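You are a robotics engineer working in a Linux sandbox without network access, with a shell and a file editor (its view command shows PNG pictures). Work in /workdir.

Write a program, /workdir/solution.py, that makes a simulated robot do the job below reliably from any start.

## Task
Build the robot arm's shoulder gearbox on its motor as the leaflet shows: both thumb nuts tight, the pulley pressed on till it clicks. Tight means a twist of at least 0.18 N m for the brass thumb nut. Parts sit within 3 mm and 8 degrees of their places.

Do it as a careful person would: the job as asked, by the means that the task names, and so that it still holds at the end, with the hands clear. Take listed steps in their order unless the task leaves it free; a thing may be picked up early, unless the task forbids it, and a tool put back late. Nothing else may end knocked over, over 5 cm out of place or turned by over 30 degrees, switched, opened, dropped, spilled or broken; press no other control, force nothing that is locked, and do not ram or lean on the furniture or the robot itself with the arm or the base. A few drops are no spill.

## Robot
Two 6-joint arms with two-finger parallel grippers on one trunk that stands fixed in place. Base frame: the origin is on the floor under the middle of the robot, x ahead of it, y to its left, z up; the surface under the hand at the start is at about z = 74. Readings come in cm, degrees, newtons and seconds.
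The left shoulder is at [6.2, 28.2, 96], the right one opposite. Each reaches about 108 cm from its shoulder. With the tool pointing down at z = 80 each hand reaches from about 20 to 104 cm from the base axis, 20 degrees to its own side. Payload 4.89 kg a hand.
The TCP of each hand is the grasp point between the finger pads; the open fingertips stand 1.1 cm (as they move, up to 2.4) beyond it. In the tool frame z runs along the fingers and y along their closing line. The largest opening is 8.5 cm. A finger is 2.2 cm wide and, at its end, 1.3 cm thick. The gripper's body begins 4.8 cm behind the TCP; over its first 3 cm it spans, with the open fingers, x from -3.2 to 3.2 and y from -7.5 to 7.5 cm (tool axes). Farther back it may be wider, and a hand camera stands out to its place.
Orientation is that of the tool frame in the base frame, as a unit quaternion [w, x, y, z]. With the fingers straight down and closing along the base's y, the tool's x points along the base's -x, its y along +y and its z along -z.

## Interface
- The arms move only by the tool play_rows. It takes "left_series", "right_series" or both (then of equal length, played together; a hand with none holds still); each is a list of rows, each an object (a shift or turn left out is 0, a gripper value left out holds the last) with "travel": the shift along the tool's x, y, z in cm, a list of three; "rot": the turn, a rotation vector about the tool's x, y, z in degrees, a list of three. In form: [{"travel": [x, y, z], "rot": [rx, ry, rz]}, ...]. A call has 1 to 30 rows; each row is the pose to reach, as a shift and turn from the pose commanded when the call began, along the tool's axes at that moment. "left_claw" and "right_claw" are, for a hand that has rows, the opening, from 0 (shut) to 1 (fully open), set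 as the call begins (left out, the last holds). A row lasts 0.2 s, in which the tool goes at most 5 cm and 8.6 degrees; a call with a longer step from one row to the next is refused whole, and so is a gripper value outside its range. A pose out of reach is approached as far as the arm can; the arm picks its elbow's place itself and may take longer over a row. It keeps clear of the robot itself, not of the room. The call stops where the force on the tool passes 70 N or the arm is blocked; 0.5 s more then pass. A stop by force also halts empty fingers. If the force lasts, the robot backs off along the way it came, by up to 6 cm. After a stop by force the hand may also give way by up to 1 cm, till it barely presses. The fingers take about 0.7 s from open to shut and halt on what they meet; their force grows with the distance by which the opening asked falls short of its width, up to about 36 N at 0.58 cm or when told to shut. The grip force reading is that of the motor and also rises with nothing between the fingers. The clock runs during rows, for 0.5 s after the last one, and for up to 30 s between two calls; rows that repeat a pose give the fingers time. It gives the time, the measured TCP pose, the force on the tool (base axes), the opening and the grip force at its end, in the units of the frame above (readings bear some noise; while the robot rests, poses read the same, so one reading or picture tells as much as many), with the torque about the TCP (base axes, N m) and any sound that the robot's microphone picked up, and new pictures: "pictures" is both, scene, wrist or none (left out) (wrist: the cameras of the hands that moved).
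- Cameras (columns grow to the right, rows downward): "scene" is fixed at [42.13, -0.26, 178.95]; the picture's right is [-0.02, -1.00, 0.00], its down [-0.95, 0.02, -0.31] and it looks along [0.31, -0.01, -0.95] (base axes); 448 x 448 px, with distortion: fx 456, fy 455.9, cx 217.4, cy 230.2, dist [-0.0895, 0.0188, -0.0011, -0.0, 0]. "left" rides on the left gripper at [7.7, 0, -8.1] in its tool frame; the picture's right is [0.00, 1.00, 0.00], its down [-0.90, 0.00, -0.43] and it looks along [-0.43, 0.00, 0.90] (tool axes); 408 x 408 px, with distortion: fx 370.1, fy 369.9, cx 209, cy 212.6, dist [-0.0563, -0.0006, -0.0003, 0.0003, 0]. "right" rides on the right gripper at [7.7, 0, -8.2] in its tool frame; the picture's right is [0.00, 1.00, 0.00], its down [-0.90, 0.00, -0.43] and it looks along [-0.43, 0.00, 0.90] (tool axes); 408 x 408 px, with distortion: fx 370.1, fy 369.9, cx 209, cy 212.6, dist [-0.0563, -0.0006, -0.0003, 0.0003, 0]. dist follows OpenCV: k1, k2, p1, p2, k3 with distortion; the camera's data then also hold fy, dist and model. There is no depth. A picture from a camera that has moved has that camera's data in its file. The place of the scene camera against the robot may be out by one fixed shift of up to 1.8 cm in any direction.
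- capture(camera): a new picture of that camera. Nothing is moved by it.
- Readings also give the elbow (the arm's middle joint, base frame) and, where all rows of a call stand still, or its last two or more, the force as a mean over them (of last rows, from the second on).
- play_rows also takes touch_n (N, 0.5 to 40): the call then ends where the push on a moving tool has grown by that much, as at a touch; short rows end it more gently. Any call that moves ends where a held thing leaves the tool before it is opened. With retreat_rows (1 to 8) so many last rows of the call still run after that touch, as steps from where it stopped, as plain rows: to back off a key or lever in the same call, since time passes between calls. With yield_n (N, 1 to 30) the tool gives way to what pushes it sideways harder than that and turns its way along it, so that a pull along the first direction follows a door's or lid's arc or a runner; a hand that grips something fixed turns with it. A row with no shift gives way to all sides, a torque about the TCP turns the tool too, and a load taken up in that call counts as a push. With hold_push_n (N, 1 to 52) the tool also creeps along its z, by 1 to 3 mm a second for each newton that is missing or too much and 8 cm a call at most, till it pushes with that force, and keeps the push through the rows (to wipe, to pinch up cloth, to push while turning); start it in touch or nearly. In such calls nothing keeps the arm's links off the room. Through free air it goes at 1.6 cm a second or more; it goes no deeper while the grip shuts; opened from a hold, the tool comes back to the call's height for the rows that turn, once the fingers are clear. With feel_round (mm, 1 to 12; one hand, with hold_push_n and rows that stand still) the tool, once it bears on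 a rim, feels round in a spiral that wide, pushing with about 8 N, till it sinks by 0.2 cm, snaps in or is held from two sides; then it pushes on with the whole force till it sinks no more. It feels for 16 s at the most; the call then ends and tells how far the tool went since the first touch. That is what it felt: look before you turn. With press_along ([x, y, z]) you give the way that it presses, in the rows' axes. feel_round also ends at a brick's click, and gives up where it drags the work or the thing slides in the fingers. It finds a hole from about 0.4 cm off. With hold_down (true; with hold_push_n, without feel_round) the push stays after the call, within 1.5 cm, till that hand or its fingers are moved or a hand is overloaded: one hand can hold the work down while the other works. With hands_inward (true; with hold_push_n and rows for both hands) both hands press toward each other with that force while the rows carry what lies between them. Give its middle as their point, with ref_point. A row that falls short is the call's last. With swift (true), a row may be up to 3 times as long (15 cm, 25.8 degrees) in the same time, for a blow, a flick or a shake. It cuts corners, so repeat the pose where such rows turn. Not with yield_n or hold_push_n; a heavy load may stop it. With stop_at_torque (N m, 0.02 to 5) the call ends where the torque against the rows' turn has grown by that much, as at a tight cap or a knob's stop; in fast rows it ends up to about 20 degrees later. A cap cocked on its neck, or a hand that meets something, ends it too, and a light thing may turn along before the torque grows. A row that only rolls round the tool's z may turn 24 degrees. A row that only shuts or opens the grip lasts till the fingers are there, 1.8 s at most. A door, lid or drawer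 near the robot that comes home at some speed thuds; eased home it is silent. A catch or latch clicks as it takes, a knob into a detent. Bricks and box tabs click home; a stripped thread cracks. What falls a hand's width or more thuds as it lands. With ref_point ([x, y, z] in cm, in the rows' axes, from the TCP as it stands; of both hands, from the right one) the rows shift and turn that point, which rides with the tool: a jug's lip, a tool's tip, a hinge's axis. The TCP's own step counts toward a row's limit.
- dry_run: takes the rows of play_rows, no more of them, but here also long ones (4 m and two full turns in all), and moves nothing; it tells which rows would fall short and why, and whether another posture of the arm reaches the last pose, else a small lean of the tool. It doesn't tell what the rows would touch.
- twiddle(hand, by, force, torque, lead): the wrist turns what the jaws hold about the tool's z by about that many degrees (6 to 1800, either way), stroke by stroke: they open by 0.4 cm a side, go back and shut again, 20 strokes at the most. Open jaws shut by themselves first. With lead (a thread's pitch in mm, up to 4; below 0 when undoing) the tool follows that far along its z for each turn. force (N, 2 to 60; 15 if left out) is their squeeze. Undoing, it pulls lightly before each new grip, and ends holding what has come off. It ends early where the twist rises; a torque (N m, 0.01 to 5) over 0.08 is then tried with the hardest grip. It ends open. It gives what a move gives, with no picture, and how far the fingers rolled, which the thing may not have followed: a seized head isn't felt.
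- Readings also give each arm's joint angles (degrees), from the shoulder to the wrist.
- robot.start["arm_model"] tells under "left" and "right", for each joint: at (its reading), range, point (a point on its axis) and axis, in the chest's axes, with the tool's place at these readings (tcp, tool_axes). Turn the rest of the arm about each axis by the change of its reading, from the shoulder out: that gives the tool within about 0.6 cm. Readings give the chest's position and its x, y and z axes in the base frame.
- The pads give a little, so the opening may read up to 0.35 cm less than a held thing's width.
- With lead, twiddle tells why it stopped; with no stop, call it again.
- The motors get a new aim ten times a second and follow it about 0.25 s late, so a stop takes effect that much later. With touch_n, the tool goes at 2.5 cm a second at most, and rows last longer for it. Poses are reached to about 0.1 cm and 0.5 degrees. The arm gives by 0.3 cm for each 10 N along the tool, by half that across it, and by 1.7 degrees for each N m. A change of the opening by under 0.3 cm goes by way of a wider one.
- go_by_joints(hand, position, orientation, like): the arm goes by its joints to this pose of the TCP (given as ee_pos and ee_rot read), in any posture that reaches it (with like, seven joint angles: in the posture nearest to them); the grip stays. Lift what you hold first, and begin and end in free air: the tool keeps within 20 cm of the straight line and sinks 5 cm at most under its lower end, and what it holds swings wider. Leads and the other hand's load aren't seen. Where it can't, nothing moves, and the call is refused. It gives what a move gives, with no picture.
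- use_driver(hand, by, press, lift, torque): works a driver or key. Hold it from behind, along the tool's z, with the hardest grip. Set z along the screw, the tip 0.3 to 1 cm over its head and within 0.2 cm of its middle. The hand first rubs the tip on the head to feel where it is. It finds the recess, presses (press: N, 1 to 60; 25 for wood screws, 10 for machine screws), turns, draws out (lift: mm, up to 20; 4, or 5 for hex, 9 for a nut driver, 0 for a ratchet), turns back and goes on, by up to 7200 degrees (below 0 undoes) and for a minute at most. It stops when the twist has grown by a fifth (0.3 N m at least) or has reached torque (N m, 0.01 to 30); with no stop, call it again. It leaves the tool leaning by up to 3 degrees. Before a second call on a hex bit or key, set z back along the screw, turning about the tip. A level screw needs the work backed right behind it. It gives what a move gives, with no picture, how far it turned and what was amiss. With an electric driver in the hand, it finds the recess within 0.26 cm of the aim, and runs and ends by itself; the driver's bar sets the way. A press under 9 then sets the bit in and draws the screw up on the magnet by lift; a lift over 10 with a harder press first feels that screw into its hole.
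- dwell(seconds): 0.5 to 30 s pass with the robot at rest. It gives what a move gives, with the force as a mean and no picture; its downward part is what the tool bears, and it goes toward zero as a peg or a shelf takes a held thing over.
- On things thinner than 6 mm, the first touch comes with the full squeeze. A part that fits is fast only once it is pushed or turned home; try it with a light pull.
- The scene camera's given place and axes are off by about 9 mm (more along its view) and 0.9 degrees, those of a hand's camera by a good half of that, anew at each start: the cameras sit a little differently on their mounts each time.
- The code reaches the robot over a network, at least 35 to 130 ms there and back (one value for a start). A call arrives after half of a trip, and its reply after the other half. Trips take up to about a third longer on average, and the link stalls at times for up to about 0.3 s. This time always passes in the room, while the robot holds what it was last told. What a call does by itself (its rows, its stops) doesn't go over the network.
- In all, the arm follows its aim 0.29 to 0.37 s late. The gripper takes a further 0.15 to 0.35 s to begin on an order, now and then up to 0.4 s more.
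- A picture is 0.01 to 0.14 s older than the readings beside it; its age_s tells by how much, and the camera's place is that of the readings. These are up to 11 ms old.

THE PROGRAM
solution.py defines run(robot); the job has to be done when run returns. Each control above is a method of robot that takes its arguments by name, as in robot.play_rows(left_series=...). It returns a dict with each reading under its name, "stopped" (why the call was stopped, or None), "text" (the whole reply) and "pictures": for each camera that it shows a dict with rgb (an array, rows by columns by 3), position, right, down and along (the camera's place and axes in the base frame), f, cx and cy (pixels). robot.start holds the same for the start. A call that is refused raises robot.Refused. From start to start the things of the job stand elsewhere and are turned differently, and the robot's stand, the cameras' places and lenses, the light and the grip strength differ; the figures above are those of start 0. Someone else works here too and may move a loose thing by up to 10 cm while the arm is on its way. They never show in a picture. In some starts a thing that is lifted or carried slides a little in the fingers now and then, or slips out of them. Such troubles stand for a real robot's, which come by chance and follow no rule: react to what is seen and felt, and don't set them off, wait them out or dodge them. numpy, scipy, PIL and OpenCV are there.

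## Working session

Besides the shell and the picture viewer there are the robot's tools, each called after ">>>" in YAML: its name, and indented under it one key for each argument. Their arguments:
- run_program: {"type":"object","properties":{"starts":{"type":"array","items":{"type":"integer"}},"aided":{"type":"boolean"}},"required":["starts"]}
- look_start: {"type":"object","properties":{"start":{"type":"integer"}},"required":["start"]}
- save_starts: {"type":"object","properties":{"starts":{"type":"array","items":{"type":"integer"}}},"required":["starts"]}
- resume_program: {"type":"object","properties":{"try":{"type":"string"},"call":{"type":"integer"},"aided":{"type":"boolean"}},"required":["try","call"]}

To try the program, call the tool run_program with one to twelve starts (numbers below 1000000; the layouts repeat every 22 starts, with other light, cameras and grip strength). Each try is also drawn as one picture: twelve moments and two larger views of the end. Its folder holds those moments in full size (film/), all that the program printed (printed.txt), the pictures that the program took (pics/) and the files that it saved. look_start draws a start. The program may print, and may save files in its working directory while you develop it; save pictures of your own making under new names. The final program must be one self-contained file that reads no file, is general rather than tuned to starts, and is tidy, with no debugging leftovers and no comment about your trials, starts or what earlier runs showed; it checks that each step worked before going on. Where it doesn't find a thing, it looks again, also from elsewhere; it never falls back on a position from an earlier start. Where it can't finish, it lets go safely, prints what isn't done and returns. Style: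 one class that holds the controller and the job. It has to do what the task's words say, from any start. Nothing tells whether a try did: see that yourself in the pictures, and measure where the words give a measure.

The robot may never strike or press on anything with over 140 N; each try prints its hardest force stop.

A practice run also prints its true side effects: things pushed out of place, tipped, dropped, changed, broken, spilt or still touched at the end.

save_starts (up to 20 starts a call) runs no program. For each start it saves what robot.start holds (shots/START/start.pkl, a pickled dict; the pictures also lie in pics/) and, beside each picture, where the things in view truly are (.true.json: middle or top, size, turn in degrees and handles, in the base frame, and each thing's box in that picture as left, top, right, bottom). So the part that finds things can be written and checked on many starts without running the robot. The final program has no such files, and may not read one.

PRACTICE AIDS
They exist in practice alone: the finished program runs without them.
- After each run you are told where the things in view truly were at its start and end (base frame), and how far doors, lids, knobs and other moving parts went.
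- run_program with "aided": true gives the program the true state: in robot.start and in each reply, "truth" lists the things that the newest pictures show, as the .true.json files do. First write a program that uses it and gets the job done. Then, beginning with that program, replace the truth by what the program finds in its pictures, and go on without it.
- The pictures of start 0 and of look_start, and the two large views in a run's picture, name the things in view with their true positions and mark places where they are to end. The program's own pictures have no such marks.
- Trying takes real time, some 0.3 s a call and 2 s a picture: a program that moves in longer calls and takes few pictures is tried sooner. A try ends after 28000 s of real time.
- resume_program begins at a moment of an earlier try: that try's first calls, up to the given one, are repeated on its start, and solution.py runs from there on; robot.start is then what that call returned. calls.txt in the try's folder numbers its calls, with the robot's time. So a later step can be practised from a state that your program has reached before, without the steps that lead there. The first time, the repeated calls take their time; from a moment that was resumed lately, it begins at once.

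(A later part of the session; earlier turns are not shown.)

>>> run_program:
  starts: [2,7,10,14,15,16,19,20,0,1,4,12]
  aided: true

```text
start 2: the program ran to its end; ended at 1171 s after 619 calls; force stops 0; side effects: none; picture: runs/035_start2/film.png
truly, at the start (base frame, cm): steel bearing middle [93.2, 27.1, 74.6], turned 91.0 degrees; steel bearing middle [73.7, 32.6, 74.6], turned 52.0 degrees; orange lobed disc middle [76.1, 9.5, 74.6], turned 170.0 degrees; steel ring pin middle [88.0, 29.9, 75.7], turned 156.0 degrees; steel ring pin middle [70.3, 11.4, 75.7], turned -68.0 degrees; steel ring pin middle [69.2, -7.4, 75.7], turned 100.0 degrees; steel ring pin middle [84.0, 2.6, 75.7], turned -72.0 degrees; steel ring pin middle [85.1, -15.0, 75.7], turned -87.0 degrees; steel ring pin middle [99.7, 10.9, 75.7], turned -79.0 degrees; steel ring pin middle [69.2, 4.9, 75.7], turned 141.0 degrees; teal output rotor middle [81.8, 37.3, 76.8], turned 145.0 degrees; white gearbox cover middle [95.4, 40.1, 74.8], turned -92.0 degrees; brass thumb nut middle [96.7, -15.2, 74.7], turned -50.0 degrees; brass thumb nut middle [79.6, 28.4, 74.7], turned 60.0 degrees; white timing pulley middle [98.2, 1.7, 74.9], turned -38.0 degrees; shoulder motor middle [86.0, 15.0, 79.3], turned -90.0 degrees
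truly, at the end (base frame, cm): steel bearing middle [93.2, 27.1, 74.6], turned 91.0 degrees; steel bearing middle [73.7, 32.6, 74.6], turned 52.0 degrees; orange lobed disc middle [76.1, 9.5, 74.6], turned 170.0 degrees; steel ring pin middle [88.0, 29.9, 75.7], turned 156.0 degrees; steel ring pin middle [70.3, 11.4, 75.7], turned -68.0 degrees; steel ring pin middle [69.2, -7.4, 75.7], turned 100.0 degrees; steel ring pin middle [84.0, 2.6, 75.7], turned -72.0 degrees; steel ring pin middle [85.1, -15.0, 75.7], turned -87.0 degrees; steel ring pin middle [99.7, 10.9, 75.7], turned -79.0 degrees; steel ring pin middle [73.9, 19.5, 75.7], turned 41.0 degrees; teal output rotor middle [81.8, 37.3, 76.8], turned 145.0 degrees; white gearbox cover middle [95.4, 40.1, 74.8], turned -92.0 degrees; brass thumb nut middle [96.7, -15.2, 74.7], turned -50.0 degrees; brass thumb nut middle [72.6, 40.5, 74.7], turned -30.0 degrees; white timing pulley middle [86.0, 46.5, 74.9], turned -90.0 degrees

start 7: the program ran to its end; ended at 1240 s after 672 calls; force stops 0; side effects: none; picture: runs/035_start7/film.png
truly, at the start (base frame, cm): steel bearing middle [72.4, 19.6, 74.6], turned 160.0 degrees; steel bearing middle [74.2, 29.6, 74.6], turned -142.0 degrees; orange lobed disc middle [81.5, 39.0, 74.6], turned -14.0 degrees; steel ring pin middle [86.5, -10.8, 75.7], turned -62.0 degrees; steel ring pin middle [72.3, -17.3, 75.7], turned -48.0 degrees; steel ring pin middle [78.5, 22.2, 75.7], turned 13.0 degrees; steel ring pin middle [68.9, -10.3, 75.7], turned -156.0 degrees; steel ring pin middle [85.4, -3.9, 75.7], turned 77.0 degrees; steel ring pin middle [86.6, 25.0, 75.7], turned 21.0 degrees; steel ring pin middle [82.2, 25.8, 75.7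], turned -175.0 degrees; teal output rotor middle [70.9, 9.3, 76.8], turned -93.0 degrees; white gearbox cover middle [106.7, 37.1, 74.8], turned -9.0 degrees; brass thumb nut middle [72.6, 2.0, 74.7], turned 82.0 degrees; brass thumb nut middle [99.7, 5.4, 74.7], turned 114.0 degrees; white timing pulley middle [100.2, -7.8, 74.9], turned 168.0 degrees
truly, at the end (base frame, cm): steel bearing middle [72.4, 19.6, 74.6], turned 160.0 degrees; steel bearing middle [74.2, 29.6, 74.6], turned -142.0 degrees; orange lobed disc middle [81.5, 39.0, 74.6], turned -14.0 degrees; steel ring pin middle [86.5, -10.8, 75.7], turned -62.0 degrees; steel ring pin middle [72.3, -17.3, 75.7], turned -48.0 degrees; steel ring pin middle [78.5, 22.2, 75.7], turned 13.0 degrees; steel ring pin middle [68.9, -10.3, 75.7], turned -156.0 degrees; steel ring pin middle [85.4, -3.9, 75.7], turned 77.0 degrees; steel ring pin middle [89.1, 24.0, 75.7], turned -89.0 degrees; steel ring pin middle [95.0, 22.5, 75.7], turned -73.0 degrees; teal output rotor middle [70.9, 9.3, 76.8], turned -93.0 degrees; white gearbox cover middle [106.7, 37.1, 74.8], turned -9.0 degrees; brass thumb nut middle [83.0, 28.5, 74.7], turned 169.0 degrees; brass thumb nut middle [99.7, 5.4, 74.7], turned 114.0 degrees; white timing pulley middle [100.2, -7.8, 74.9], turned 168.0 degrees

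start 10: the program ran to its end; ended at 1413 s after 720 calls; force stops 0; side effects: none; picture: runs/035_start10/film.png
truly, at the start (base frame, cm): steel bearing middle [77.3, -1.7, 74.6], turned -5.0 degrees; steel bearing middle [73.9, 23.8, 74.6], turned 93.0 degrees; orange lobed disc middle [72.7, 15.1, 74.6], turned 48.0 degrees; steel ring pin middle [87.5, -10.1, 75.7], turned 28.0 degrees; steel ring pin middle [69.6, -4.0, 75.7], turned 22.0 degrees; steel ring pin middle [99.7, -16.4, 75.7], turned -94.0 degrees; steel ring pin middle [73.5, 6.0, 75.7], turned 112.0 degrees; steel ring pin middle [73.9, -6.7, 75.7], turned -106.0 degrees; steel ring pin middle [75.7, -26.7, 75.7], turned 160.0 degrees; steel ring pin middle [71.9, -0.2, 75.7], turned 68.0 degrees; teal output rotor middle [83.3, 26.9, 76.8], turned 45.0 degrees; white gearbox cover middle [93.5, 38.5, 74.8], turned 168.0 degrees; brass thumb nut middle [96.6, 12.0, 74.7], turned 169.0 degrees; brass thumb nut middle [69.9, -15.3, 74.7], turned 154.0 degrees; white timing pulley middle [90.4, -29.7, 74.9], turned -62.0 degrees; shoulder motor middle [86.0, 5.0, 79.3], turned -90.0 degrees
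truly, at the end (base frame, cm): steel bearing middle [77.3, -1.7, 74.6], turned -5.0 degrees; steel bearing middle [92.1, 28.5, 74.6], turned -44.0 degrees; orange lobed disc middle [72.7, 15.1, 74.6], turned 48.0 degrees; steel ring pin middle [87.5, -10.1, 75.7], turned 28.0 degrees; steel ring pin middle [69.6, -4.0, 75.7], turned 22.0 degrees; steel ring pin middle [99.7, -16.4, 75.7], turned -94.0 degrees; steel ring pin middle [89.0, 19.5, 75.7], turned 99.0 degrees; steel ring pin middle [73.9, -6.7, 75.7], turned -106.0 degrees; steel ring pin middle [75.7, -26.7, 75.7], turned 160.0 degrees; steel ring pin middle [95.0, 22.4, 75.7], turned 151.0 degrees; teal output rotor middle [83.3, 26.9, 76.8], turned 45.0 degrees; white gearbox cover middle [93.5, 38.5, 74.8], turned 168.0 degrees; brass thumb nut middle [96.6, 12.0, 74.7], turned 170.0 degrees; brass thumb nut middle [74.1, 6.0, 74.7], turned 132.0 degrees; white timing pulley middle [90.4, -29.7, 74.9], turned -62.0 degrees
Trouble the lying pin slipped out of the fingers

start 14: the program ran to its end; ended at 499 s after 253 calls; force stops 0; side effects: gb nut0 is still touched; picture: runs/035_start14/film.png
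truly, at the start (base frame, cm): steel bearing middle [92.8, 27.9, 74.6], turned -59.0 degrees; steel bearing middle [101.9, -9.7, 74.6], turned -158.0 degrees; orange lobed disc middle [72.5, -13.1, 74.6], turned 96.0 degrees; steel ring pin middle [97.6, -10.1, 75.7], turned -89.0 degrees; steel ring pin middle [86.4, -28.7, 75.7], turned -154.0 degrees; steel ring pin middle [72.5, -4.2, 75.7], turned 38.0 degrees; steel ring pin middle [77.9, -11.5, 75.7], turned -108.0 degrees; steel ring pin middle [72.8, -0.5, 75.7], turned -26.0 degrees; steel ring pin middle [89.2, -35.1, 75.7], turned -23.0 degrees; steel ring pin middle [89.8, -19.9, 75.7], turned 73.0 degrees; teal output rotor middle [72.1, 15.2, 76.8], turned 102.0 degrees; white gearbox cover middle [84.0, 13.5, 74.8], turned 60.0 degrees; brass thumb nut middle [72.6, -38.3, 74.7], turned -51.0 degrees; brass thumb nut middle [71.2, -32.8, 74.7], turned -96.0 degrees; white timing pulley middle [91.2, -27.3, 74.9], turned 78.0 degrees
truly, at the end (base frame, cm): steel bearing middle [92.8, 27.9, 74.6], turned -59.0 degrees; steel bearing middle [101.9, -9.7, 74.6], turned -158.0 degrees; orange lobed disc middle [72.5, -13.1, 74.6], turned 96.0 degrees; steel ring pin middle [97.6, -10.1, 75.7], turned -89.0 degrees; steel ring pin middle [96.5, -33.1, 75.7], turned 32.0 degrees; steel ring pin middle [72.5, -4.2, 75.7], turned 38.0 degrees; steel ring pin middle [77.9, -11.5, 75.7], turned -108.0 degrees; steel ring pin middle [72.8, -0.5, 75.7], turned -26.0 degrees; steel ring pin middle [89.2, -35.1, 75.7], turned -23.0 degrees; steel ring pin middle [89.8, -19.9, 75.7], turned 73.0 degrees; teal output rotor middle [72.1, 15.2, 76.8], turned 102.0 degrees; white gearbox cover middle [84.0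, 13.5, 74.8], turned 60.0 degrees; brass thumb nut middle [74.0, 6.0, 76.7], turned -6.0 degrees; brass thumb nut middle [71.2, -32.8, 74.7], turned -96.0 degrees; white timing pulley middle [91.2, -27.3, 74.9], turned 78.0 degrees; shoulder motor middle [86.0, -5.0, 79.3], turned -90.0 degrees
  r = _umath_linalg.det(a, signature=signature)

start 15: the program ran to its end; ended at 1402 s after 629 calls; force stops 0; side effects: gb nut1 is still touched; picture: runs/035_start15/film.png
truly, at the start (base frame, cm): steel bearing middle [72.5, -11.2, 74.6], turned 68.0 degrees; steel bearing middle [75.0, 8.2, 74.6], turned -106.0 degrees; orange lobed disc middle [79.0, 32.7, 74.6], turned -64.0 degrees; steel ring pin middle [71.8, -2.5, 75.7], turned -109.0 degrees; steel ring pin middle [70.6, -6.4, 75.7], turned 50.0 degrees; steel ring pin middle [89.5, -10.6, 75.7], turned -177.0 degrees; steel ring pin middle [68.8, -12.2, 75.7], turned -89.0 degrees; steel ring pin middle [99.1, 10.7, 75.7], turned -12.0 degrees; steel ring pin middle [95.0, -16.7, 75.7], turned -36.0 degrees; steel ring pin middle [83.2, -29.0, 75.7], turned 10.0 degrees; teal output rotor middle [74.6, 14.5, 76.8], turned 76.0 degrees; white gearbox cover middle [94.6, 23.3, 74.8], turned -98.0 degrees; brass thumb nut middle [91.8, -26.3, 74.7], turned -166.0 degrees; brass thumb nut middle [89.1, -16.0, 74.7], turned 1.0 degrees; white timing pulley middle [109.3, -16.8, 74.9], turned -45.0 degrees; shoulder motor middle [86.0, 5.0, 79.3], turned -90.0 degrees
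truly, at the end (base frame, cm): steel bearing middle [72.5, -11.2, 74.6], turned 68.0 degrees; steel bearing middle [75.0, 8.2, 74.6], turned -106.0 degrees; orange lobed disc middle [79.0, 32.7, 74.6], turned -64.0 degrees; steel ring pin middle [84.5, 19.5, 75.7], turned -106.0 degrees; steel ring pin middle [70.6, -6.4, 75.7], turned 50.0 degrees; steel ring pin middle [89.5, -10.6, 75.7], turned -177.0 degrees; steel ring pin middle [68.8, -12.2, 75.7], turned -89.0 degrees; steel ring pin middle [99.1, 10.7, 75.7], turned -12.0 degrees; steel ring pin middle [95.0, -16.7, 75.7], turned -36.0 degrees; steel ring pin middle [83.2, -29.0, 75.7], turned 10.0 degrees; teal output rotor middle [74.6, 14.5, 76.8], turned 76.0 degrees; white gearbox cover middle [94.6, 23.3, 74.8], turned -98.0 degrees; brass thumb nut middle [91.8, -26.3, 74.7], turned -166.0 degrees; brass thumb nut middle [89.1, -16.0, 76.8], turned 0.0 degrees; white timing pulley middle [109.3, -16.8, 74.9], turned -45.0 degrees; shoulder motor middle [86.0, 5.0, 79.3], turned -90.0 degrees
Trouble no pin could be taken
  r = _umath_linalg.det(a, signature=signature)

start 16: the program ran to its end; ended at 1396 s after 715 calls; force stops 0; side effects: none; picture: runs/035_start16/film.png
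truly, at the start (base frame, cm): steel bearing middle [90.3, 22.2, 74.6], turned 147.0 degrees; steel bearing middle [81.0, 25.1, 74.6], turned -88.0 degrees; orange lobed disc middle [71.8, 7.2, 74.6], turned -169.0 degrees; steel ring pin middle [86.5, -6.8, 75.7], turned -136.0 degrees; steel ring pin middle [98.0, -14.2, 75.7], turned -39.0 degrees; steel ring pin middle [78.9, 18.6, 75.7], turned -132.0 degrees; steel ring pin middle [70.8, -14.3, 75.7], turned 35.0 degrees; steel ring pin middle [93.4, -10.2, 75.7], turned 110.0 degrees; steel ring pin middle [70.6, -2.1, 75.7], turned 4.0 degrees; steel ring pin middle [90.2, -6.9, 75.7], turned -56.0 degrees; teal output rotor middle [78.7, 34.5, 76.8], turned -163.0 degrees; white gearbox cover middle [91.5, 35.7, 74.8], turned 161.0 degrees; brass thumb nut middle [77.5, -31.3, 74.7], turned -9.0 degrees; brass thumb nut middle [98.5, 5.6, 74.7], turned -172.0 degrees; white timing pulley middle [89.2, -17.5, 74.9], turned -3.0 degrees; shoulder motor middle [86.0, 5.0, 79.3], turned -90.0 degrees
truly, at the end (base frame, cm): steel bearing middle [90.5, 23.7, 74.6], turned 137.0 degrees; steel bearing middle [81.0, 25.1, 74.6], turned -88.0 degrees; orange lobed disc middle [71.8, 7.2, 74.6], turned -169.0 degrees; steel ring pin middle [86.5, -6.8, 75.7], turned -136.0 degrees; steel ring pin middle [98.0, -14.2, 75.7], turned -39.0 degrees; steel ring pin middle [84.5, 19.4, 75.7], turned -59.0 degrees; steel ring pin middle [70.8, -14.3, 75.7], turned 35.0 degrees; steel ring pin middle [93.4, -10.2, 75.7], turned 110.0 degrees; steel ring pin middle [70.6, -2.1, 75.7], turned 4.0 degrees; steel ring pin middle [90.2, -6.9, 75.7], turned -56.0 degrees; teal output rotor middle [72.5, 23.9, 76.8],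 turned 121.0 degrees; white gearbox cover middle [91.5, 35.7, 74.8], turned 161.0 degrees; brass thumb nut middle [77.5, -31.3, 74.7], turned -9.0 degrees; brass thumb nut middle [98.5, 5.6, 74.7], turned -172.0 degrees; white timing pulley middle [78.5, 33.0, 74.9], turned 134.0 degrees
Trouble the fingers missed the lying pin

start 19: the program ran to its end; ended at 2106 s after 967 calls; force stops 0; side effects: none; picture: runs/035_start19/film.png
truly, at the start (base frame, cm): steel bearing middle [81.2, 26.8, 74.6], turned 161.0 degrees; steel bearing middle [93.7, 43.8, 74.6], turned 65.0 degrees; orange lobed disc middle [84.2, 32.2, 74.6], turned -90.0 degrees; steel ring pin middle [77.4, 12.7, 75.7], turned -154.0 degrees; steel ring pin middle [95.1, 11.0, 75.7], turned 11.0 degrees; steel ring pin middle [96.2, -0.1, 75.7], turned 143.0 degrees; steel ring pin middle [75.2, 3.5, 75.7], turned -65.0 degrees; steel ring pin middle [96.1, 15.5, 75.7], turned 138.0 degrees; steel ring pin middle [71.6, 20.1, 75.7], turned 53.0 degrees; steel ring pin middle [85.7, -18.3, 75.7], turned 11.0 degrees; teal output rotor middle [87.5, 41.7, 76.8], turned 33.0 degrees; white gearbox cover middle [95.3, 28.4, 74.8], turned -104.0 degrees; brass thumb nut middle [88.5, -10.9, 74.7], turned 46.0 degrees; brass thumb nut middle [101.0, 8.6, 74.7], turned -34.0 degrees; white timing pulley middle [93.0, -16.9, 74.9], turned 103.0 degrees; shoulder motor middle [86.0, 10.0, 79.3], turned -90.0 degrees
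truly, at the end (base frame, cm): steel bearing middle [81.2, 26.8, 74.6], turned 161.0 degrees; steel bearing middle [110.4, 28.1, 75.0], turned -167.0 degrees; orange lobed disc middle [84.2, 32.2, 74.6], turned -90.0 degrees; steel ring pin middle [77.4, 12.7, 75.7], turned -154.0 degrees; steel ring pin middle [95.1, 11.0, 75.7], turned 11.0 degrees; steel ring pin middle [96.2, -0.1, 75.7], turned 143.0 degrees; steel ring pin middle [74.0, 7.4, 75.7], turned 129.0 degrees; steel ring pin middle [96.1, 15.5, 75.7], turned 138.0 degrees; steel ring pin middle [71.6, 20.1, 75.7], turned 53.0 degrees; steel ring pin middle [85.7, -18.3, 75.7], turned 11.0 degrees; teal output rotor middle [87.5, 41.7, 76.8], turned 33.0 degrees; white gearbox cover middle [95.3, 28.5, 74.8], turned -104.0 degrees; brass thumb nut middle [88.5, -10.9, 74.7], turned 46.0 degrees; brass thumb nut middle [101.0, 8.6, 74.7], turned -34.0 degrees; white timing pulley middle [72.5, 28.5, 74.9], turned -135.0 degrees
Trouble the fingers missed the pin
Trouble no bearing is to be found
Trouble no bearing is to be found
Trouble no bearing is to be found
Trouble no bearing is to be found

start 20: the program ran to its end; ended at 1025 s after 496 calls; force stops 0; side effects: none; picture: runs/035_start20/film.png
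truly, at the start (base frame, cm): steel bearing middle [86.9, 29.7, 74.6], turned 4.0 degrees; steel bearing middle [81.0, 22.8, 74.6], turned 106.0 degrees; orange lobed disc middle [74.5, 30.5, 74.6], turned 176.0 degrees; steel ring pin middle [70.0, 4.5, 75.7], turned -93.0 degrees; steel ring pin middle [92.4, -1.3, 75.7], turned -119.0 degrees; steel ring pin middle [79.0, -25.1, 75.7], turned 101.0 degrees; steel ring pin middle [96.8, -13.4, 75.7], turned 125.0 degrees; steel ring pin middle [83.4, -12.2, 75.7], turned -108.0 degrees; steel ring pin middle [85.6, -15.4, 75.7], turned 51.0 degrees; steel ring pin middle [70.1, -4.1, 75.7], turned -9.0 degrees; teal output rotor middle [86.8, 23.7, 76.8], turned 164.0 degrees; white gearbox cover middle [88.0, 44.8, 74.8], turned -105.0 degrees; brass thumb nut middle [71.5, 17.1, 74.7], turned 100.0 degrees; brass thumb nut middle [91.7, -8.8, 74.7], turned -86.0 degrees; white timing pulley middle [94.5, -22.4, 74.9], turned 13.0 degrees; shoulder motor middle [86.0, 10.0, 79.3], turned -90.0 degrees
truly, at the end (base frame, cm): steel bearing middle [87.6, 25.5, 74.6], turned -9.0 degrees; steel bearing middle [81.0, 22.8, 74.6], turned 106.0 degrees; orange lobed disc middle [74.5, 30.5, 74.6], turned 176.0 degrees; steel ring pin middle [70.0, 4.5, 75.7], turned -93.0 degrees; steel ring pin middle [92.4, -1.3, 75.7], turned -119.0 degrees; steel ring pin middle [79.0, -25.1, 75.7], turned 101.0 degrees; steel ring pin middle [96.8, -13.4, 75.7], turned 125.0 degrees; steel ring pin middle [83.4, -12.2, 75.7], turned -108.0 degrees; steel ring pin middle [85.6, -15.4, 75.7], turned 51.0 degrees; steel ring pin middle [70.1, -4.1, 75.7], turned -9.0 degrees; teal output rotor middle [77.0, 40.5, 76.8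], turned 88.0 degrees; white gearbox cover middle [88.0, 44.8, 74.8], turned -105.0 degrees; brass thumb nut middle [74.0, 12.0, 74.7], turned 71.0 degrees; brass thumb nut middle [91.7, -8.8, 74.7], turned -86.0 degrees; white timing pulley middle [94.9, 28.5, 74.9], turned 120.0 degrees

start 0: the program ran to its end; ended at 1067 s after 533 calls; force stops 0; side effects: none; picture: runs/035_start0/film.png
truly, at the start (base frame, cm): steel bearing middle [95.7, 7.8, 74.6], turned 27.0 degrees; steel bearing middle [71.4, 14.0, 74.6], turned -114.0 degrees; orange lobed disc middle [84.0, -4.2, 74.6], turned 109.0 degrees; steel ring pin middle [72.8, 19.0, 75.7], turned -64.0 degrees; steel ring pin middle [84.5, -14.3, 75.7], turned 155.0 degrees; steel ring pin middle [82.1, 24.3, 75.7], turned 122.0 degrees; steel ring pin middle [89.9, 9.6, 75.7], turned 145.0 degrees; steel ring pin middle [88.6, 23.8, 75.7], turned 51.0 degrees; steel ring pin middle [66.1, -14.5, 75.7], turned -22.0 degrees; steel ring pin middle [65.7, 11.6, 75.7], turned -71.0 degrees; teal output rotor middle [76.8, 45.8, 76.8], turned 6.0 degrees; white gearbox cover middle [97.1, 36.3, 74.8], turned 15.0 degrees; brass thumb nut middle [64.9, -20.8, 74.7], turned 109.0 degrees; brass thumb nut middle [68.7, 6.2, 74.7], turned -94.0 degrees; white timing pulley middle [93.4, -11.1, 74.9], turned -168.0 degrees; shoulder motor middle [81.0, 10.0, 79.3], turned -90.0 degrees
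truly, at the end (base frame, cm): steel bearing middle [95.7, 7.8, 74.6], turned 27.0 degrees; steel bearing middle [71.4, 14.0, 74.6], turned -114.0 degrees; orange lobed disc middle [84.0, -4.2, 74.6], turned 109.0 degrees; steel ring pin middle [93.0, 15.1, 75.7], turned -58.0 degrees; steel ring pin middle [84.5, -14.3, 75.7], turned 155.0 degrees; steel ring pin middle [82.1, 24.3, 75.7], turned 122.0 degrees; steel ring pin middle [89.9, 9.6, 75.7], turned 145.0 degrees; steel ring pin middle [88.6, 23.8, 75.7], turned 51.0 degrees; steel ring pin middle [66.1, -14.5, 75.7], turned -22.0 degrees; steel ring pin middle [65.7, 11.6, 75.7], turned -71.0 degrees; teal output rotor middle [67.5, 25.6, 76.8], turned -165.0 degrees; white gearbox cover middle [97.1, 36.3, 74.8], turned 15.0 degrees; brass thumb nut middle [64.9, -20.8, 74.7], turned 109.0 degrees; brass thumb nut middle [82.6, -22.5, 74.7], turned -85.0 degrees; white timing pulley middle [93.3, -11.3, 74.9], turned -166.0 degrees

start 1: the program ran to its end; ended at 1093 s after 557 calls; force stops 0; side effects: none; picture: runs/035_start1/film.png
truly, at the start (base frame, cm): steel bearing middle [90.7, 24.0, 74.6], turned -66.0 degrees; steel bearing middle [66.4, -6.9, 74.6], turned -164.0 degrees; orange lobed disc middle [95.0, 13.7, 74.6], turned -56.0 degrees; steel ring pin middle [93.0, -15.7, 75.7], turned -38.0 degrees; steel ring pin middle [89.8, -20.8, 75.7], turned 92.0 degrees; steel ring pin middle [78.4, -34.3, 75.7], turned 5.0 degrees; steel ring pin middle [81.2, -12.1, 75.7], turned 175.0 degrees; steel ring pin middle [98.0, 0.1, 75.7], turned -87.0 degrees; steel ring pin middle [85.6, -13.7, 75.7], turned -79.0 degrees; steel ring pin middle [74.1, -31.5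, 74.6], turned -2.0 degrees; teal output rotor middle [64.4, 8.5, 76.8], turned 11.0 degrees; white gearbox cover middle [86.3, 35.8, 74.8], turned -6.0 degrees; brass thumb nut middle [69.4, 1.1, 74.7], turned -44.0 degrees; brass thumb nut middle [98.1, -25.8, 74.7], turned -136.0 degrees; white timing pulley middle [93.5, -9.8, 74.9], turned 111.0 degrees; shoulder motor middle [81.0, 0.0, 79.3], turned -90.0 degrees
truly, at the end (base frame, cm): steel bearing middle [69.0, 1.5, 74.6], turned -18.0 degrees; steel bearing middle [66.4, -6.9, 74.6], turned -164.0 degrees; orange lobed disc middle [95.0, 13.7, 74.6], turned -56.0 degrees; steel ring pin middle [93.0, -15.7, 75.7], turned -38.0 degrees; steel ring pin middle [89.8, -20.8, 75.7], turned 92.0 degrees; steel ring pin middle [78.4, -34.3, 75.7], turned 5.0 degrees; steel ring pin middle [81.2, -12.1, 75.7], turned 175.0 degrees; steel ring pin middle [98.0, 0.1, 75.7], turned -87.0 degrees; steel ring pin middle [78.0, 15.0, 75.7], turned 133.0 degrees; steel ring pin middle [83.9, -24.0, 75.7], turned -4.0 degrees; teal output rotor middle [64.4, 8.5, 76.8], turned 11.0 degrees; white gearbox cover middle [86.3, 35.8, 74.8], turned -6.0 degrees; brass thumb nut middle [85.5, 15.0, 74.7], turned 47.0 degrees; brass thumb nut middle [98.1, -25.8, 74.7], turned -136.0 degrees; white timing pulley middle [93.5, -9.8, 74.9], turned 111.0 degrees

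start 4: the program ran to its end; ended at 260 s after 133 calls; force stops 0; side effects: none; picture: runs/035_start4/film.png
truly, at the start (base frame, cm): steel bearing middle [70.0, 16.2, 74.6], turned -122.0 degrees; steel bearing middle [85.5, 6.7, 74.6], turned 28.0 degrees; orange lobed disc middle [77.6, 18.6, 74.6], turned -101.0 degrees; steel ring pin middle [65.8, -20.4, 75.7], turned 52.0 degrees; steel ring pin middle [68.5, -13.0, 75.7], turned 90.0 degrees; steel ring pin middle [92.7, -9.3, 75.7], turned 119.0 degrees; steel ring pin middle [64.8, -12.0, 75.7], turned -123.0 degrees; steel ring pin middle [65.1, -8.2, 75.7], turned -79.0 degrees; steel ring pin middle [82.3, -28.1, 75.7], turned -129.0 degrees; steel ring pin middle [64.8, -30.0, 75.7], turned -115.0 degrees; teal output rotor middle [77.4, 27.0, 76.8], turned 156.0 degrees; white gearbox cover middle [67.8, 2.5, 74.8], turned 70.0 degrees; brass thumb nut middle [90.6, -38.3, 74.7], turned 118.0 degrees; brass thumb nut middle [91.1, 1.6, 74.7], turned -179.0 degrees; white timing pulley middle [92.8, -27.9, 74.9], turned 43.0 degrees; shoulder motor middle [81.0, -5.0, 79.3], turned -90.0 degrees
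truly, at the end (base frame, cm):

start 12: the program ran to its end; ended at 863 s after 467 calls; force stops 0; side effects: none; picture: runs/035_start12/film.png
truly, at the start (base frame, cm): steel bearing middle [67.1, 19.9, 74.6], turned 163.0 degrees; steel bearing middle [71.9, 20.0, 74.6], turned -148.0 degrees; orange lobed disc middle [77.1, 47.8, 74.6], turned 39.0 degrees; steel ring pin middle [97.4, 3.6, 75.7], turned 96.0 degrees; steel ring pin middle [92.5, 5.6, 75.7], turned 17.0 degrees; steel ring pin middle [72.2, 11.5, 75.7], turned 56.0 degrees; steel ring pin middle [88.3, -3.2, 75.7], turned 167.0 degrees; steel ring pin middle [65.3, -0.3, 75.7], turned 152.0 degrees; steel ring pin middle [68.2, 24.4, 75.7], turned 123.0 degrees; steel ring pin middle [75.4, -16.5, 74.6], turned -169.0 degrees; teal output rotor middle [73.4, 33.2, 76.8], turned -8.0 degrees; white gearbox cover middle [87.8, 41.4, 74.8], turned -103.0 degrees; brass thumb nut middle [66.8, -13.6, 74.7], turned -8.0 degrees; brass thumb nut middle [82.5, -17.5, 74.7], turned 87.0 degrees; white timing pulley middle [92.4, 19.2, 74.9], turned 18.0 degrees; shoulder motor middle [81.0, 15.0, 79.3], turned -90.0 degrees
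truly, at the end (base frame, cm): steel bearing middle [67.1, 19.9, 74.6], turned 163.0 degrees; steel bearing middle [71.9, 20.0, 74.6], turned -148.0 degrees; orange lobed disc middle [77.1, 47.8, 74.6], turned 39.0 degrees; steel ring pin middle [97.4, 3.6, 75.7], turned 96.0 degrees; steel ring pin middle [92.5, 5.6, 75.7], turned 17.0 degrees; steel ring pin middle [72.2, 11.5, 75.7], turned 56.0 degrees; steel ring pin middle [88.3, -3.2, 75.7], turned 167.0 degrees; steel ring pin middle [65.3, -0.3, 75.7], turned 152.0 degrees; steel ring pin middle [68.2, 24.4, 75.7], turned 123.0 degrees; steel ring pin middle [75.4, -16.5, 74.6], turned -169.0 degrees; teal output rotor middle [91.6, 28.6, 76.8], turned -7.0 degrees; white gearbox cover middle [87.8, 41.4, 74.8], turned -103.0 degrees; brass thumb nut middle [80.9, 30.0, 74.7], turned -144.0 degrees; brass thumb nut middle [82.5, -17.5, 74.7], turned 87.0 degrees; white timing pulley middle [94.4, 19.5, 74.9], turned 75.0 degrees
```

```bash
cd /workdir/dev; grep -h "RESULT" ../runs/035_*/out.txt | awk '{print $2}' | sort | uniq -c; tail -12 ../runs/035_start14/out.txt | cut -c1-200; tail -12 ../runs/035_start4/out.txt | cut -c1-200; for s in 15 19; do echo == $s; grep -E "^(CASE|TRUE|RESULT|Trouble|drag|reach|pick|examine|search_all|locate )" ../runs/035_start$s/out.txt | cut -c1-230; done
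```

```text
      1 False
     36 True
      3 floor
                                                    ~~~~~~~~~~~^^^^^^^^^^^^^^^^^^^^^^
  File "solution.py", line 630, in angles
    angles = Rotation.from_matrix(axes @ TOOL_DOWN).as_euler("ZYX", degrees=True)
             ~~~~~~~~~~~~~~~~~~~~^^^^^^^^^^^^^^^^^^
  File "scipy/spatial/transform/_rotation.pyx", line 1159, in scipy.spatial.transform._rotation.Rotation.from_matrix
    u, s, vh = gufunc(a, signature=signature)
               ~~~~~~^^^^^^^^^^^^^^^^^^^^^^^^
    raise LinAlgError("SVD did not converge")
numpy.linalg.LinAlgError: SVD did not converge

CASE 114 pin near
TRUE dropped 115 []
RESULT floor pin
locate 118 rotor [77.25 27.   73.98] [ 0.12 -0.    0.  ] -0.0 0.87 0.9
pick 118 234.2 rotor [77.37 27.   73.98] left 0 [0. 0. 0.] 6.12
reach 123 left [0. 0. 0.] 6.12 short 0.0 err [-0.05 -0.01 -0.06] [ 0.34 -0.34 -0.11]
in hand 125 rotor [77.37 27.1  73.98] [-0.3  -0.02  0.  ] -0.0 0.46 0.46
gripped 126 1.22 [-0.06 -0.    4.93] 23.5
CASE 132 rotor near
TRUE dropped 133 []
RESULT floor rotor
DONE 260.3 133
== 15
locate 84 pin [ 68.75 -12.15  74.01] [ 0.07 -0.02  0.  ] -0.0 1.0 1.0
locate 89 pin [71.75 -2.55 74.01] [0.01 0.04 0.  ] 0.0 1.0 1.0
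pick 89 175.0 pin [71.76 -2.51 74.01] left 0 [-20.   0.   0.] 1.08
reach 94 left [-20.   0.   0.] 1.08 short 0.0 err [ 0.07 -0.02  0.04] [ 0.34 -0.06 -0.17]
CASE 103 pin near
TRUE dropped 104 [('steel ring pin', [88.4, 9.7, 1.6], 'tilt', 90, 'yaw', -79.0, 'rel', [-4.7, 2.4])]
search_all 136 {'pin'} [('lying pin', [88.4, 9.9, 1.2], 0.82), ('pin', [89.7, 9.8, -2.7], 0.78), ('lying pin', [88.7, 9.6, -0.5], 0.78), ('pin', [89.4, 10.0, -1.1], 0.56), ('lying pin', [107.1, 13.0, 0.8], 0.39), ('pin', [107.1, 1
examine 152 [('lying pin', [88.4, 9.9, 1.2], 0.82)] -> [('lying pin', [88.4, 9.9, 1.0], 0.66)] 5.88
examine 169 [('lying pin', [88.4, 9.9, 1.0], 0.66)] -> [('lying pin', [88.4, 9.9, 1.0], 0.64)] 6.0
drag 169 [('lying pin', [88.4, 9.9, 1.0], 0.64)]
reach 177 left [ 45.  58. -38.] 0.13 short 0.59 err [ 0.11 -0.04  0.6 ] [-0.14 -0.18  0.46]
dragged 179 [('lying pin', [90.7, 10.8, 1.0], 0.64)]
TRUE drag 180 [('steel ring pin', [88.7, 9.9, 1.6], 'tilt', 90, 'yaw', 93.0, 'rel', [-4.9, 2.7])]
examine 198 [('lying pin', [90.7, 10.8, 1.0], 0.64)] -> [('lying pin', [88.6, 10.0, 1.0], 0.64)] 5.76
drag 198 [('lying pin', [88.6, 10.0, 1.0], 0.64)]
reach 205 left [ 30.   0. -38.] 0.1 short 1.37 err [ 0.02 -0.03  1.38] [-0.21  0.09  0.16]
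dragged 207 [('lying pin', [91.4, 10.2, 1.0], 0.64)]
TRUE drag 208 [('steel ring pin', [88.7, 9.9, 1.6], 'tilt', 90, 'yaw', 93.0, 'rel', [-4.9, 2.7])]
examine 224 [('lying pin', [91.4, 10.2, 1.0], 0.64)] -> [('lying pin', [88.7, 10.0, 1.0], 0.67)] 0.0
drag 224 [('lying pin', [88.7, 10.0, 1.0], 0.67)]
reach 231 left [ 30.   0. -38.] 0.11 short 1.2 err [-0.08  0.05  1.21] [-0.38  0.27  0.1 ]
dragged 233 [('lying pin', [91.4, 10.3, 1.0], 0.67)]
TRUE drag 234 [('steel ring pin', [88.7, 9.9, 1.6], 'tilt', 90, 'yaw', 93.0, 'rel', [-4.9, 2.7])]
examine 251 [('lying pin', [91.4, 10.3, 1.0], 0.67)] -> [('lying pin', [88.8, 10.0, 1.0], 0.68)] 2.88
drag 251 [('lying pin', [88.8, 10.0, 1.0], 0.68)]
reach 258 left [ 30.   0. -38.] 0.2 short 1.12 err [-0.1  -0.08  1.23] [ 0.05 -0.    0.04]
dragged 260 [('lying pin', [91.1, 10.8, 1.0], 0.68)]
TRUE drag 261 [('steel ring pin', [88.7, 9.9, 1.6], 'tilt', 90, 'yaw', 93.0, 'rel', [-4.9, 2.7])]
examine 278 [('lying pin', [91.1, 10.8, 1.0], 0.68)] -> [('lying pin', [88.8, 10.0, 1.0], 0.66)] 0.0
drag 278 [('lying pin', [88.8, 10.0, 1.0], 0.66)]
reach 285 left [ 30.   0. -38.] 0.21 short 0.96 err [-0.01  0.12  0.96] [ 0.43 -0.15 -0.32]
dragged 287 [('lying pin', [91.5, 10.4, 1.0], 0.66)]
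TRUE drag 288 [('steel ring pin', [88.7, 9.9, 1.6], 'tilt', 90, 'yaw', 93.0, 'rel', [-4.9, 2.7])]
examine 305 [('lying pin', [91.5, 10.4, 1.0], 0.66)] -> [('lying pin', [88.7, 10.0, 1.0], 0.69)] 1.68
drag 305 [('lying pin', [88.7, 10.0, 1.0], 0.69)]
reach 312 left [ 30.   0. -38.] 0.15 short 1.04 err [ 0.04 -0.02  1.05] [0.25 0.23 0.2 ]
dragged 314 [('lying pin', [91.4, 10.4, 1.0], 0.69)]
TRUE drag 315 [('steel ring pin', [88.7, 9.9, 1.6], 'tilt', 90, 'yaw', 93.0, 'rel', [-4.9, 2.7])]
examine 332 [('lying pin', [91.4, 10.4, 1.0], 0.69)] -> [('lying pin', [88.7, 9.9, 1.0], 0.69)] 4.56
drag 332 [('lying pin', [88.7, 9.9, 1.0], 0.69)]
reach 339 left [ 30.   0. -38.] 0.1 short 1.27 err [ 0.01 -0.01  1.29] [ 0.08 -0.01  0.01]
dragged 341 [('lying pin', [91.3, 10.5, 1.0], 0.69)]
TRUE drag 342 [('steel ring pin', [88.7, 9.9, 1.6], 'tilt', 90, 'yaw', 93.0, 'rel', [-4.9, 2.7])]
examine 358 [('lying pin', [91.3, 10.5, 1.0], 0.69)] -> [('lying pin', [88.7, 10.0, 1.0], 0.66)] 1.44
drag 358 [('lying pin', [88.7, 10.0, 1.0], 0.66)]
reach 365 left [ 30.   0. -38.] 0.15 short 1.25 err [-0.02 -0.04  1.31] [-0.21  0.09  0.16]
dragged 367 [('lying pin', [91.4, 10.4, 1.0], 0.66)]
TRUE drag 368 [('steel ring pin', [88.7, 9.9, 1.6], 'tilt', 90, 'yaw', 93.0, 'rel', [-4.9, 2.7])]
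examine 384 [('lying pin', [91.4, 10.4, 1.0], 0.66)] -> [('lying pin', [88.7, 10.0, 1.0], 0.67)] 0.0
drag 384 [('lying pin', [88.7, 10.0, 1.0], 0.67)]
reach 391 left [ 30.   0. -38.] 0.14 short 1.29 err [-0.05 -0.03  1.33] [-0.42  0.04  0.18]
dragged 393 [('lying pin', [91.4, 10.4, 1.0], 0.67)]
TRUE drag 394 [('steel ring pin', [88.7, 9.9, 1.6], 'tilt', 90, 'yaw', 93.0, 'rel', [-4.9, 2.7])]
examine 411 [('lying pin', [91.4, 10.4, 1.0], 0.67)] -> [('lying pin', [88.7, 10.0, 1.0], 0.68)] 4.32
drag 411 [('lying pin', [88.7, 10.0, 1.0], 0.68)]
reach 418 left [ 30.   0. -38.] 0.15 short 1.3 err [-0.08 -0.04  1.3 ] [-0.25  0.22 -0.15]
dragged 420 [('lying pin', [91.4, 10.5, 1.0], 0.68)]
TRUE drag 421 [('steel ring pin', [88.7, 9.9, 1.6], 'tilt', 90, 'yaw', 93.0, 'rel', [-4.9, 2.7])]
examine 438 [('lying pin', [91.4, 10.5, 1.0], 0.68)] -> [('lying pin', [88.7, 10.0, 1.0], 0.66)] -1.44
drag 438 [('lying pin', [88.7, 10.0, 1.0], 0.66)]
reach 445 left [ 30.   0. -38.] 0.12 short 1.34 err [-0.01 -0.04  1.42] [-0.22  0.15 -0.01]
dragged 447 [('lying pin', [91.4, 10.3, 1.0], 0.66)]
TRUE drag 448 [('steel ring pin', [88.7, 9.9, 1.6], 'tilt', 90, 'yaw', 93.0, 'rel', [-4.9, 2.7])]
examine 465 [('lying pin', [91.4, 10.3, 1.0], 0.66)] -> [('lying pin', [88.7, 10.0, 1.0], 0.65)] -2.88
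drag 465 [('lying pin', [88.7, 10.0, 1.0], 0.65)]
reach 473 left [-150.  -10.   38.] 0.18 short 0.0 err [-0.03  0.05  0.15] [ 0.28 -0.4   0.06]
dragged 475 [('lying pin', [91.4, 10.3, 1.0], 0.65)]
TRUE drag 476 [('steel ring pin', [89.9, 10.4, 1.6], 'tilt', 90, 'yaw', -82.0, 'rel', [-5.4, 3.9])]
Trouble no pin could be taken
examine 516 [('lying pin', [91.4, 10.3, 1.0], 0.65)] -> [('lying pin', [89.9, 10.5, 1.0], 0.72)] 4.56
examine 533 [('lying pin', [89.9, 10.5, 1.0], 0.72)] -> [('lying pin', [89.9, 10.5, 1.0], 0.7)] 4.56
drag 533 [('lying pin', [89.9, 10.5, 1.0], 0.7)]
reach 538 left [30.  0.  0.] 1.31 short 0.0 err [ 0.13 -0.11  0.3 ] [-0.17  0.19  0.27]
dragged 540 [('lying pin', [92.6, 11.1, 1.0], 0.7)]
TRUE drag 541 [('steel ring pin', [91.2, 10.6, 1.6], 'tilt', 90, 'yaw', -80.0, 'rel', [-5.6, 5.2])]
examine 557 [('lying pin', [92.6, 11.1, 1.0], 0.7)] -> [('lying pin', [91.2, 10.6, 1.0], 0.76)] 9.0
pick 557 1283.9 lying pin [91.2  10.58 75.01] left 6 [  9. -10.  -0.] 0.13
reach 564 left [  9. -10.  -0.] 0.13 short 0.0 err [0.12 0.02 0.02] [0.03 0.13 0.21]
TRUE put_aside 574 [('steel ring pin', [83.0, 21.0, 0.6], 'tilt', 90, 'yaw', -90.0, 'rel', [-16.0, -3.1])]
locate 578 lying pin [83.   21.03 74.01] [0.1  0.17 0.  ] 180.01 1.0 0.66
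pick 578 1319.0 lying pin [83.1  21.2  74.01] left 0 [  0.01 -40.     0.  ] 0.92
reach 585 left [  0.01 -40.     0.  ] 0.92 short 0.0 err [-0.07  0.01  0.01] [ 0.17  0.35 -0.19]
TRUE put_aside 595 [('steel ring pin', [84.5, 19.6, 1.7], 'tilt', 0, 'yaw', -106.0, 'rel', [-14.6, -1.6])]
locate 599 pin [84.55 19.57 74.01] [-0.03  0.01  0.  ] -0.0 1.0 1.0
pick 599 1354.8 pin [84.52 19.58 74.01] left 0 [-20.   0.   0.] 1.77
reach 604 left [-20.   0.   0.] 1.77 short 0.0 err [ 0.07 -0.06  0.06] [ 0.21 -0.15 -0.04]
TRUE held 608 [('steel ring pin', [84.5, 19.6, 3.8], 'tilt', 1, 'yaw', -106.0, 'rel', [-14.6, -1.6])]
TRUE put_aside 616 [('steel ring pin', [84.5, 19.5, 1.7], 'tilt', 0, 'yaw', -106.0, 'rel', [-14.5, -1.6])]
RESULT True pin near 90 1176.6
locate 621 nut [ 89.   -15.9   74.01] [ 0.13 -0.06  0.  ] 0.0 1.0 1.0
pick 621 1389.3 nut [ 89.14 -15.97  74.01] right 0 [10.  0.  0.] 1.08
reach 626 right [10.  0.  0.] 1.08 short 0.0 err [ 0.03 -0.08  0.04] [0.44 0.27 0.33]
== 19
locate 82 pin [77.15 12.75 73.98] [0.26 0.02 0.  ] 0.0 1.0 1.0
locate 87 pulley [ 92.9  -16.95  73.98] [0.07 0.04 0.  ] 43.11 0.97 0.95
pick 87 161.2 pulley [ 92.97 -16.91  73.98] right 2 [10.  0.  0.] 2.2
reach 92 right [10.  0.  0.] 2.2 short 0.0 err [-0.07  0.05  0.  ] [0.  0.  0.1]
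TRUE put_aside 101 [('white timing pulley', [72.6, 9.0, 0.9], 'tilt', 0, 'yaw', 120.0, 'rel', [1.0, -13.4])]
locate 106 pulley [72.57  9.   73.98] [ 0.   -0.02  0.  ] 0.34 0.93 0.98
pick 106 199.3 pulley [72.57  8.98 73.98] left 0 [-20.   0.   0.] 1.71
reach 111 left [-20.   0.   0.] 1.71 short 0.0 err [-0.05  0.04  0.01] [-0.23  0.04  0.08]
CASE 120 pulley near
TRUE dropped 121 [('white timing pulley', [89.5, 19.2, 1.5], 'tilt', 20, 'yaw', 135.0, 'rel', [-9.2, 3.5])]
search_all 153 {'pulley'} [('pulley', [89.5, 19.3, 0.5], 0.87), ('lying pulley', [89.5, 19.3, -0.1], 0.68), ('lying pulley', [89.4, 19.2, -0.4], 0.67), ('lying pulley', [72.3, 6.5, 7.3], 0.35), ('pulley', [71.7, 6.5, 7.1], 0.25), 
examine 169 [('pulley', [89.5, 19.3, 0.5], 0.87)] -> [('pulley', [89.5, 19.3, 0.5], 0.88)] -1.44
examine 186 [('pulley', [89.5, 19.3, 0.5], 0.88)] -> [('pulley', [89.5, 19.3, 0.5], 0.88)] 2.88
pick 186 370.9 pulley [89.5  19.33 74.47] left 0 [-90.   0.   0.] 0.22
reach 191 left [-90.   0.   0.] 0.22 short 0.0 err [ 0.03 -0.01 -0.09] [ 0.08  0.08 -0.08]
TRUE put_aside 199 [('white timing pulley', [72.4, 28.6, 0.9], 'tilt', 0, 'yaw', -139.0, 'rel', [-18.6, -13.6])]
locate 203 pulley [72.54 28.56 73.98] [-0.14  0.02  0.  ] 40.57 0.94 0.94
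pick 203 404.4 pulley [72.39 28.58 73.98] left 0 [-0.  0.  0.] 2.51
reach 208 left [-0.  0.  0.] 2.51 short 0.0 err [-0.04 -0.01  0.03] [ 0.11 -0.11 -0.23]
TRUE held 212 [('white timing pulley', [72.4, 28.6, 2.9], 'tilt', 0, 'yaw', -139.0, 'rel', [-18.6, -13.6])]
TRUE put_aside 219 [('white timing pulley', [72.5, 28.5, 0.9], 'tilt', 0, 'yaw', -135.0, 'rel', [-18.5, -13.5])]
RESULT True pulley near 20 201.5
locate 223 pin [75.2   3.45 73.98] [-0.01  0.08  0.  ] -0.0 1.0 1.0
pick 223 433.4 pin [75.19  3.54 73.98] left 0 [-20.   0.   0.] 2.72
reach 228 left [-20.   0.   0.] 2.72 short 0.0 err [0.04 0.07 0.  ] [-0.05  0.36 -0.28]
CASE 237 pin near
TRUE dropped 238 [('steel ring pin', [88.2, 18.4, 1.8], 'tilt', 19, 'yaw', -54.0, 'rel', [-8.4, 2.2])]
search_all 270 {'pin'} [('pin', [88.0, 18.1, -0.1], 0.62), ('lying pin', [107.7, 22.7, 3.8], 0.49), ('lying pin', [87.3, 18.0, 2.3], 0.29), ('pin', [106.9, 22.2, 2.1], 0.29), ('lying pin', [89.1, 13.6, 7.5], 0.22), ('lying pin', [
examine 286 [('pin', [88.0, 18.1, -0.1], 0.62)] -> [('pin', [88.0, 17.9, 0.0], 0.48)] 0.0
examine 303 [('pin', [88.0, 17.9, 0.0], 0.48)] -> [('pin', [87.9, 17.9, 1.0], 0.46)] 0.0
pick 303 606.1 pin [87.94 17.95 74.98] left 0 [50.  0.  0.] 0.29
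reach 308 left [50.  0.  0.] 0.29 short 0.0 err [ 0.02 -0.05 -0.03] [-0.06 -0.15  0.05]
Trouble the fingers missed the pin
locate 338 lying pin [88.55 19.65 73.98] [ 0.21 -0.66  0.  ] 94.65 0.99 0.62
locate 342 lying pin [88.76 18.99 73.98] [0.06 0.03 0.  ] 99.89 0.97 0.75
pick 342 693.7 lying pin [88.82 19.02 73.98] left 0 [-80.11 -40.     0.  ] 0.33
reach 349 left [-80.11 -40.     0.  ] 0.33 short 0.0 err [-0.03 -0.04  0.08] [ 0.01  0.01 -0.05]
TRUE put_aside 359 [('steel ring pin', [73.7, 8.5, 0.6], 'tilt', 90, 'yaw', 6.0, 'rel', [1.5, -12.3])]
locate 363 pin [74.    7.48 73.98] [-1.13  0.37  0.  ] 0.0 0.81 0.31
examine 379 [('pin', [74.0, 7.5, 0.0], 0.0)] -> [('lying pin', [73.6, 8.5, 0.0], 0.85)] 96.12
pick 379 753.9 lying pin [73.62  8.55 73.98] left 0 [ 96.12 -40.     0.  ] 1.04
reach 386 left [ 96.12 -40.     0.  ] 1.04 short 0.0 err [-0.1  -0.02  0.02] [0.07 0.07 0.15]
TRUE put_aside 395 [('steel ring pin', [74.0, 7.4, 1.7], 'tilt', 0, 'yaw', 129.0, 'rel', [2.6, -12.0])]
locate 399 pin [74.09  7.44 73.98] [-0.1  -0.01  0.  ] -0.0 1.0 1.0
pick 399 790.5 pin [73.99  7.43 73.98] left 0 [-20.   0.   0.] 3.09
reach 404 left [-20.   0.   0.] 3.09 short 0.0 err [0.03 0.03 0.03] [ 0.11 -0.02 -0.15]
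TRUE held 408 [('steel ring pin', [74.0, 7.4, 3.7], 'tilt', 1, 'yaw', 129.0, 'rel', [2.6, -12.0])]
TRUE put_aside 415 [('steel ring pin', [74.0, 7.4, 1.7], 'tilt', 0, 'yaw', 129.0, 'rel', [2.6, -12.0])]
RESULT True pin near 19 352.9
locate 419 bearing [93.65 43.8  73.98] [0.06 0.02 0.  ] 0.0 1.0 1.0
pick 419 819.9 bearing [93.72 43.82 73.98] left 0 [10.  0.  0.] 3.2
reach 424 left [10.  0.  0.] 3.2 short 0.0 err [0.02 0.07 0.04] [ 0.12 -0.1   0.1 ]
CASE 433 bearing near
TRUE dropped 434 [('steel bearing', [110.4, 28.1, 1.0], 'tilt', 90, 'yaw', -167.0, 'rel', [-18.1, 24.4])]
search_all 466 {'bearing'} [('lying bearing', [107.1, 22.5, 3.5], 0.27)]
examine 478 [('lying bearing', [107.1, 22.5, 3.5], 0.27)] -> None None
locate 502 nut [ 88.4  -10.95  73.98] [0.13 0.04 0.  ] 0.0 1.0 1.0
search_all 512 {'bearing'} [('lying bearing', [82.8, -12.2, -1.3], 0.25), ('bearing', [84.1, 32.2, -0.8], 0.25)]
examine 529 [('lying bearing', [82.8, -12.2, -1.3], 0.25)] -> None None
search_all 558 {'bearing'} [('bearing', [82.7, 33.0, 3.2], 0.2)]
Trouble no bearing is to be found
search_all 590 {'bearing'} [('lying bearing', [107.1, 22.2, 3.4], 0.25)]
examine 602 [('lying bearing', [107.1, 22.2, 3.4], 0.25)] -> None None
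locate 626 nut [ 88.4  -10.95  73.98] [0.13 0.03 0.  ] 0.0 1.0 1.0
search_all 636 {'bearing'} [('lying bearing', [82.7, -11.7, -1.2], 0.28)]
examine 653 [('lying bearing', [82.7, -11.7, -1.2], 0.28)] -> None None
search_all 682 {'bearing'} []
Trouble no bearing is to be found
locate 709 pin [77.15 12.75 73.98] [0.28 0.04 0.  ] 0.0 1.0 1.0
search_all 718 {'bearing'} [('lying bearing', [107.1, 22.4, 3.5], 0.29), ('bearing', [85.4, 32.2, 0.8], 0.24)]
examine 730 [('lying bearing', [107.1, 22.4, 3.5], 0.29)] -> None None
locate 754 nut [ 88.4  -10.95  73.98] [0.13 0.03 0.  ] -0.0 1.0 1.0
search_all 764 {'bearing'} [('bearing', [84.1, 32.2, -0.8], 0.24), ('lying bearing', [83.0, -15.3, -1.2], 0.23), ('lying bearing', [82.7, -11.9, -1.2], 0.22)]
examine 781 [('lying bearing', [83.0, -15.3, -1.2], 0.23)] -> None None
examine 798 [('lying bearing', [82.7, -11.9, -1.2], 0.22)] -> None None
search_all 827 {'bearing'} [('lying bearing', [109.7, 16.2, 0.0], 0.2)]
examine 843 [('lying bearing', [109.7, 16.2, 0.0], 0.2)] -> None None
Trouble no bearing is to be found
search_all 876 {'bearing'} [('lying bearing', [107.1, 22.4, 3.7], 0.32)]
examine 887 [('lying bearing', [107.1, 22.4, 3.7], 0.32)] -> None None
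search_all 919 {'bearing'} [('lying bearing', [82.8, -12.0, -1.2], 0.27), ('bearing', [84.3, 32.2, -1.0], 0.21)]
examine 936 [('lying bearing', [82.8, -12.0, -1.2], 0.27)] -> None None
search_all 965 {'bearing'} []
Trouble no bearing is to be found
RESULT False bearing near 90 1253.5
```

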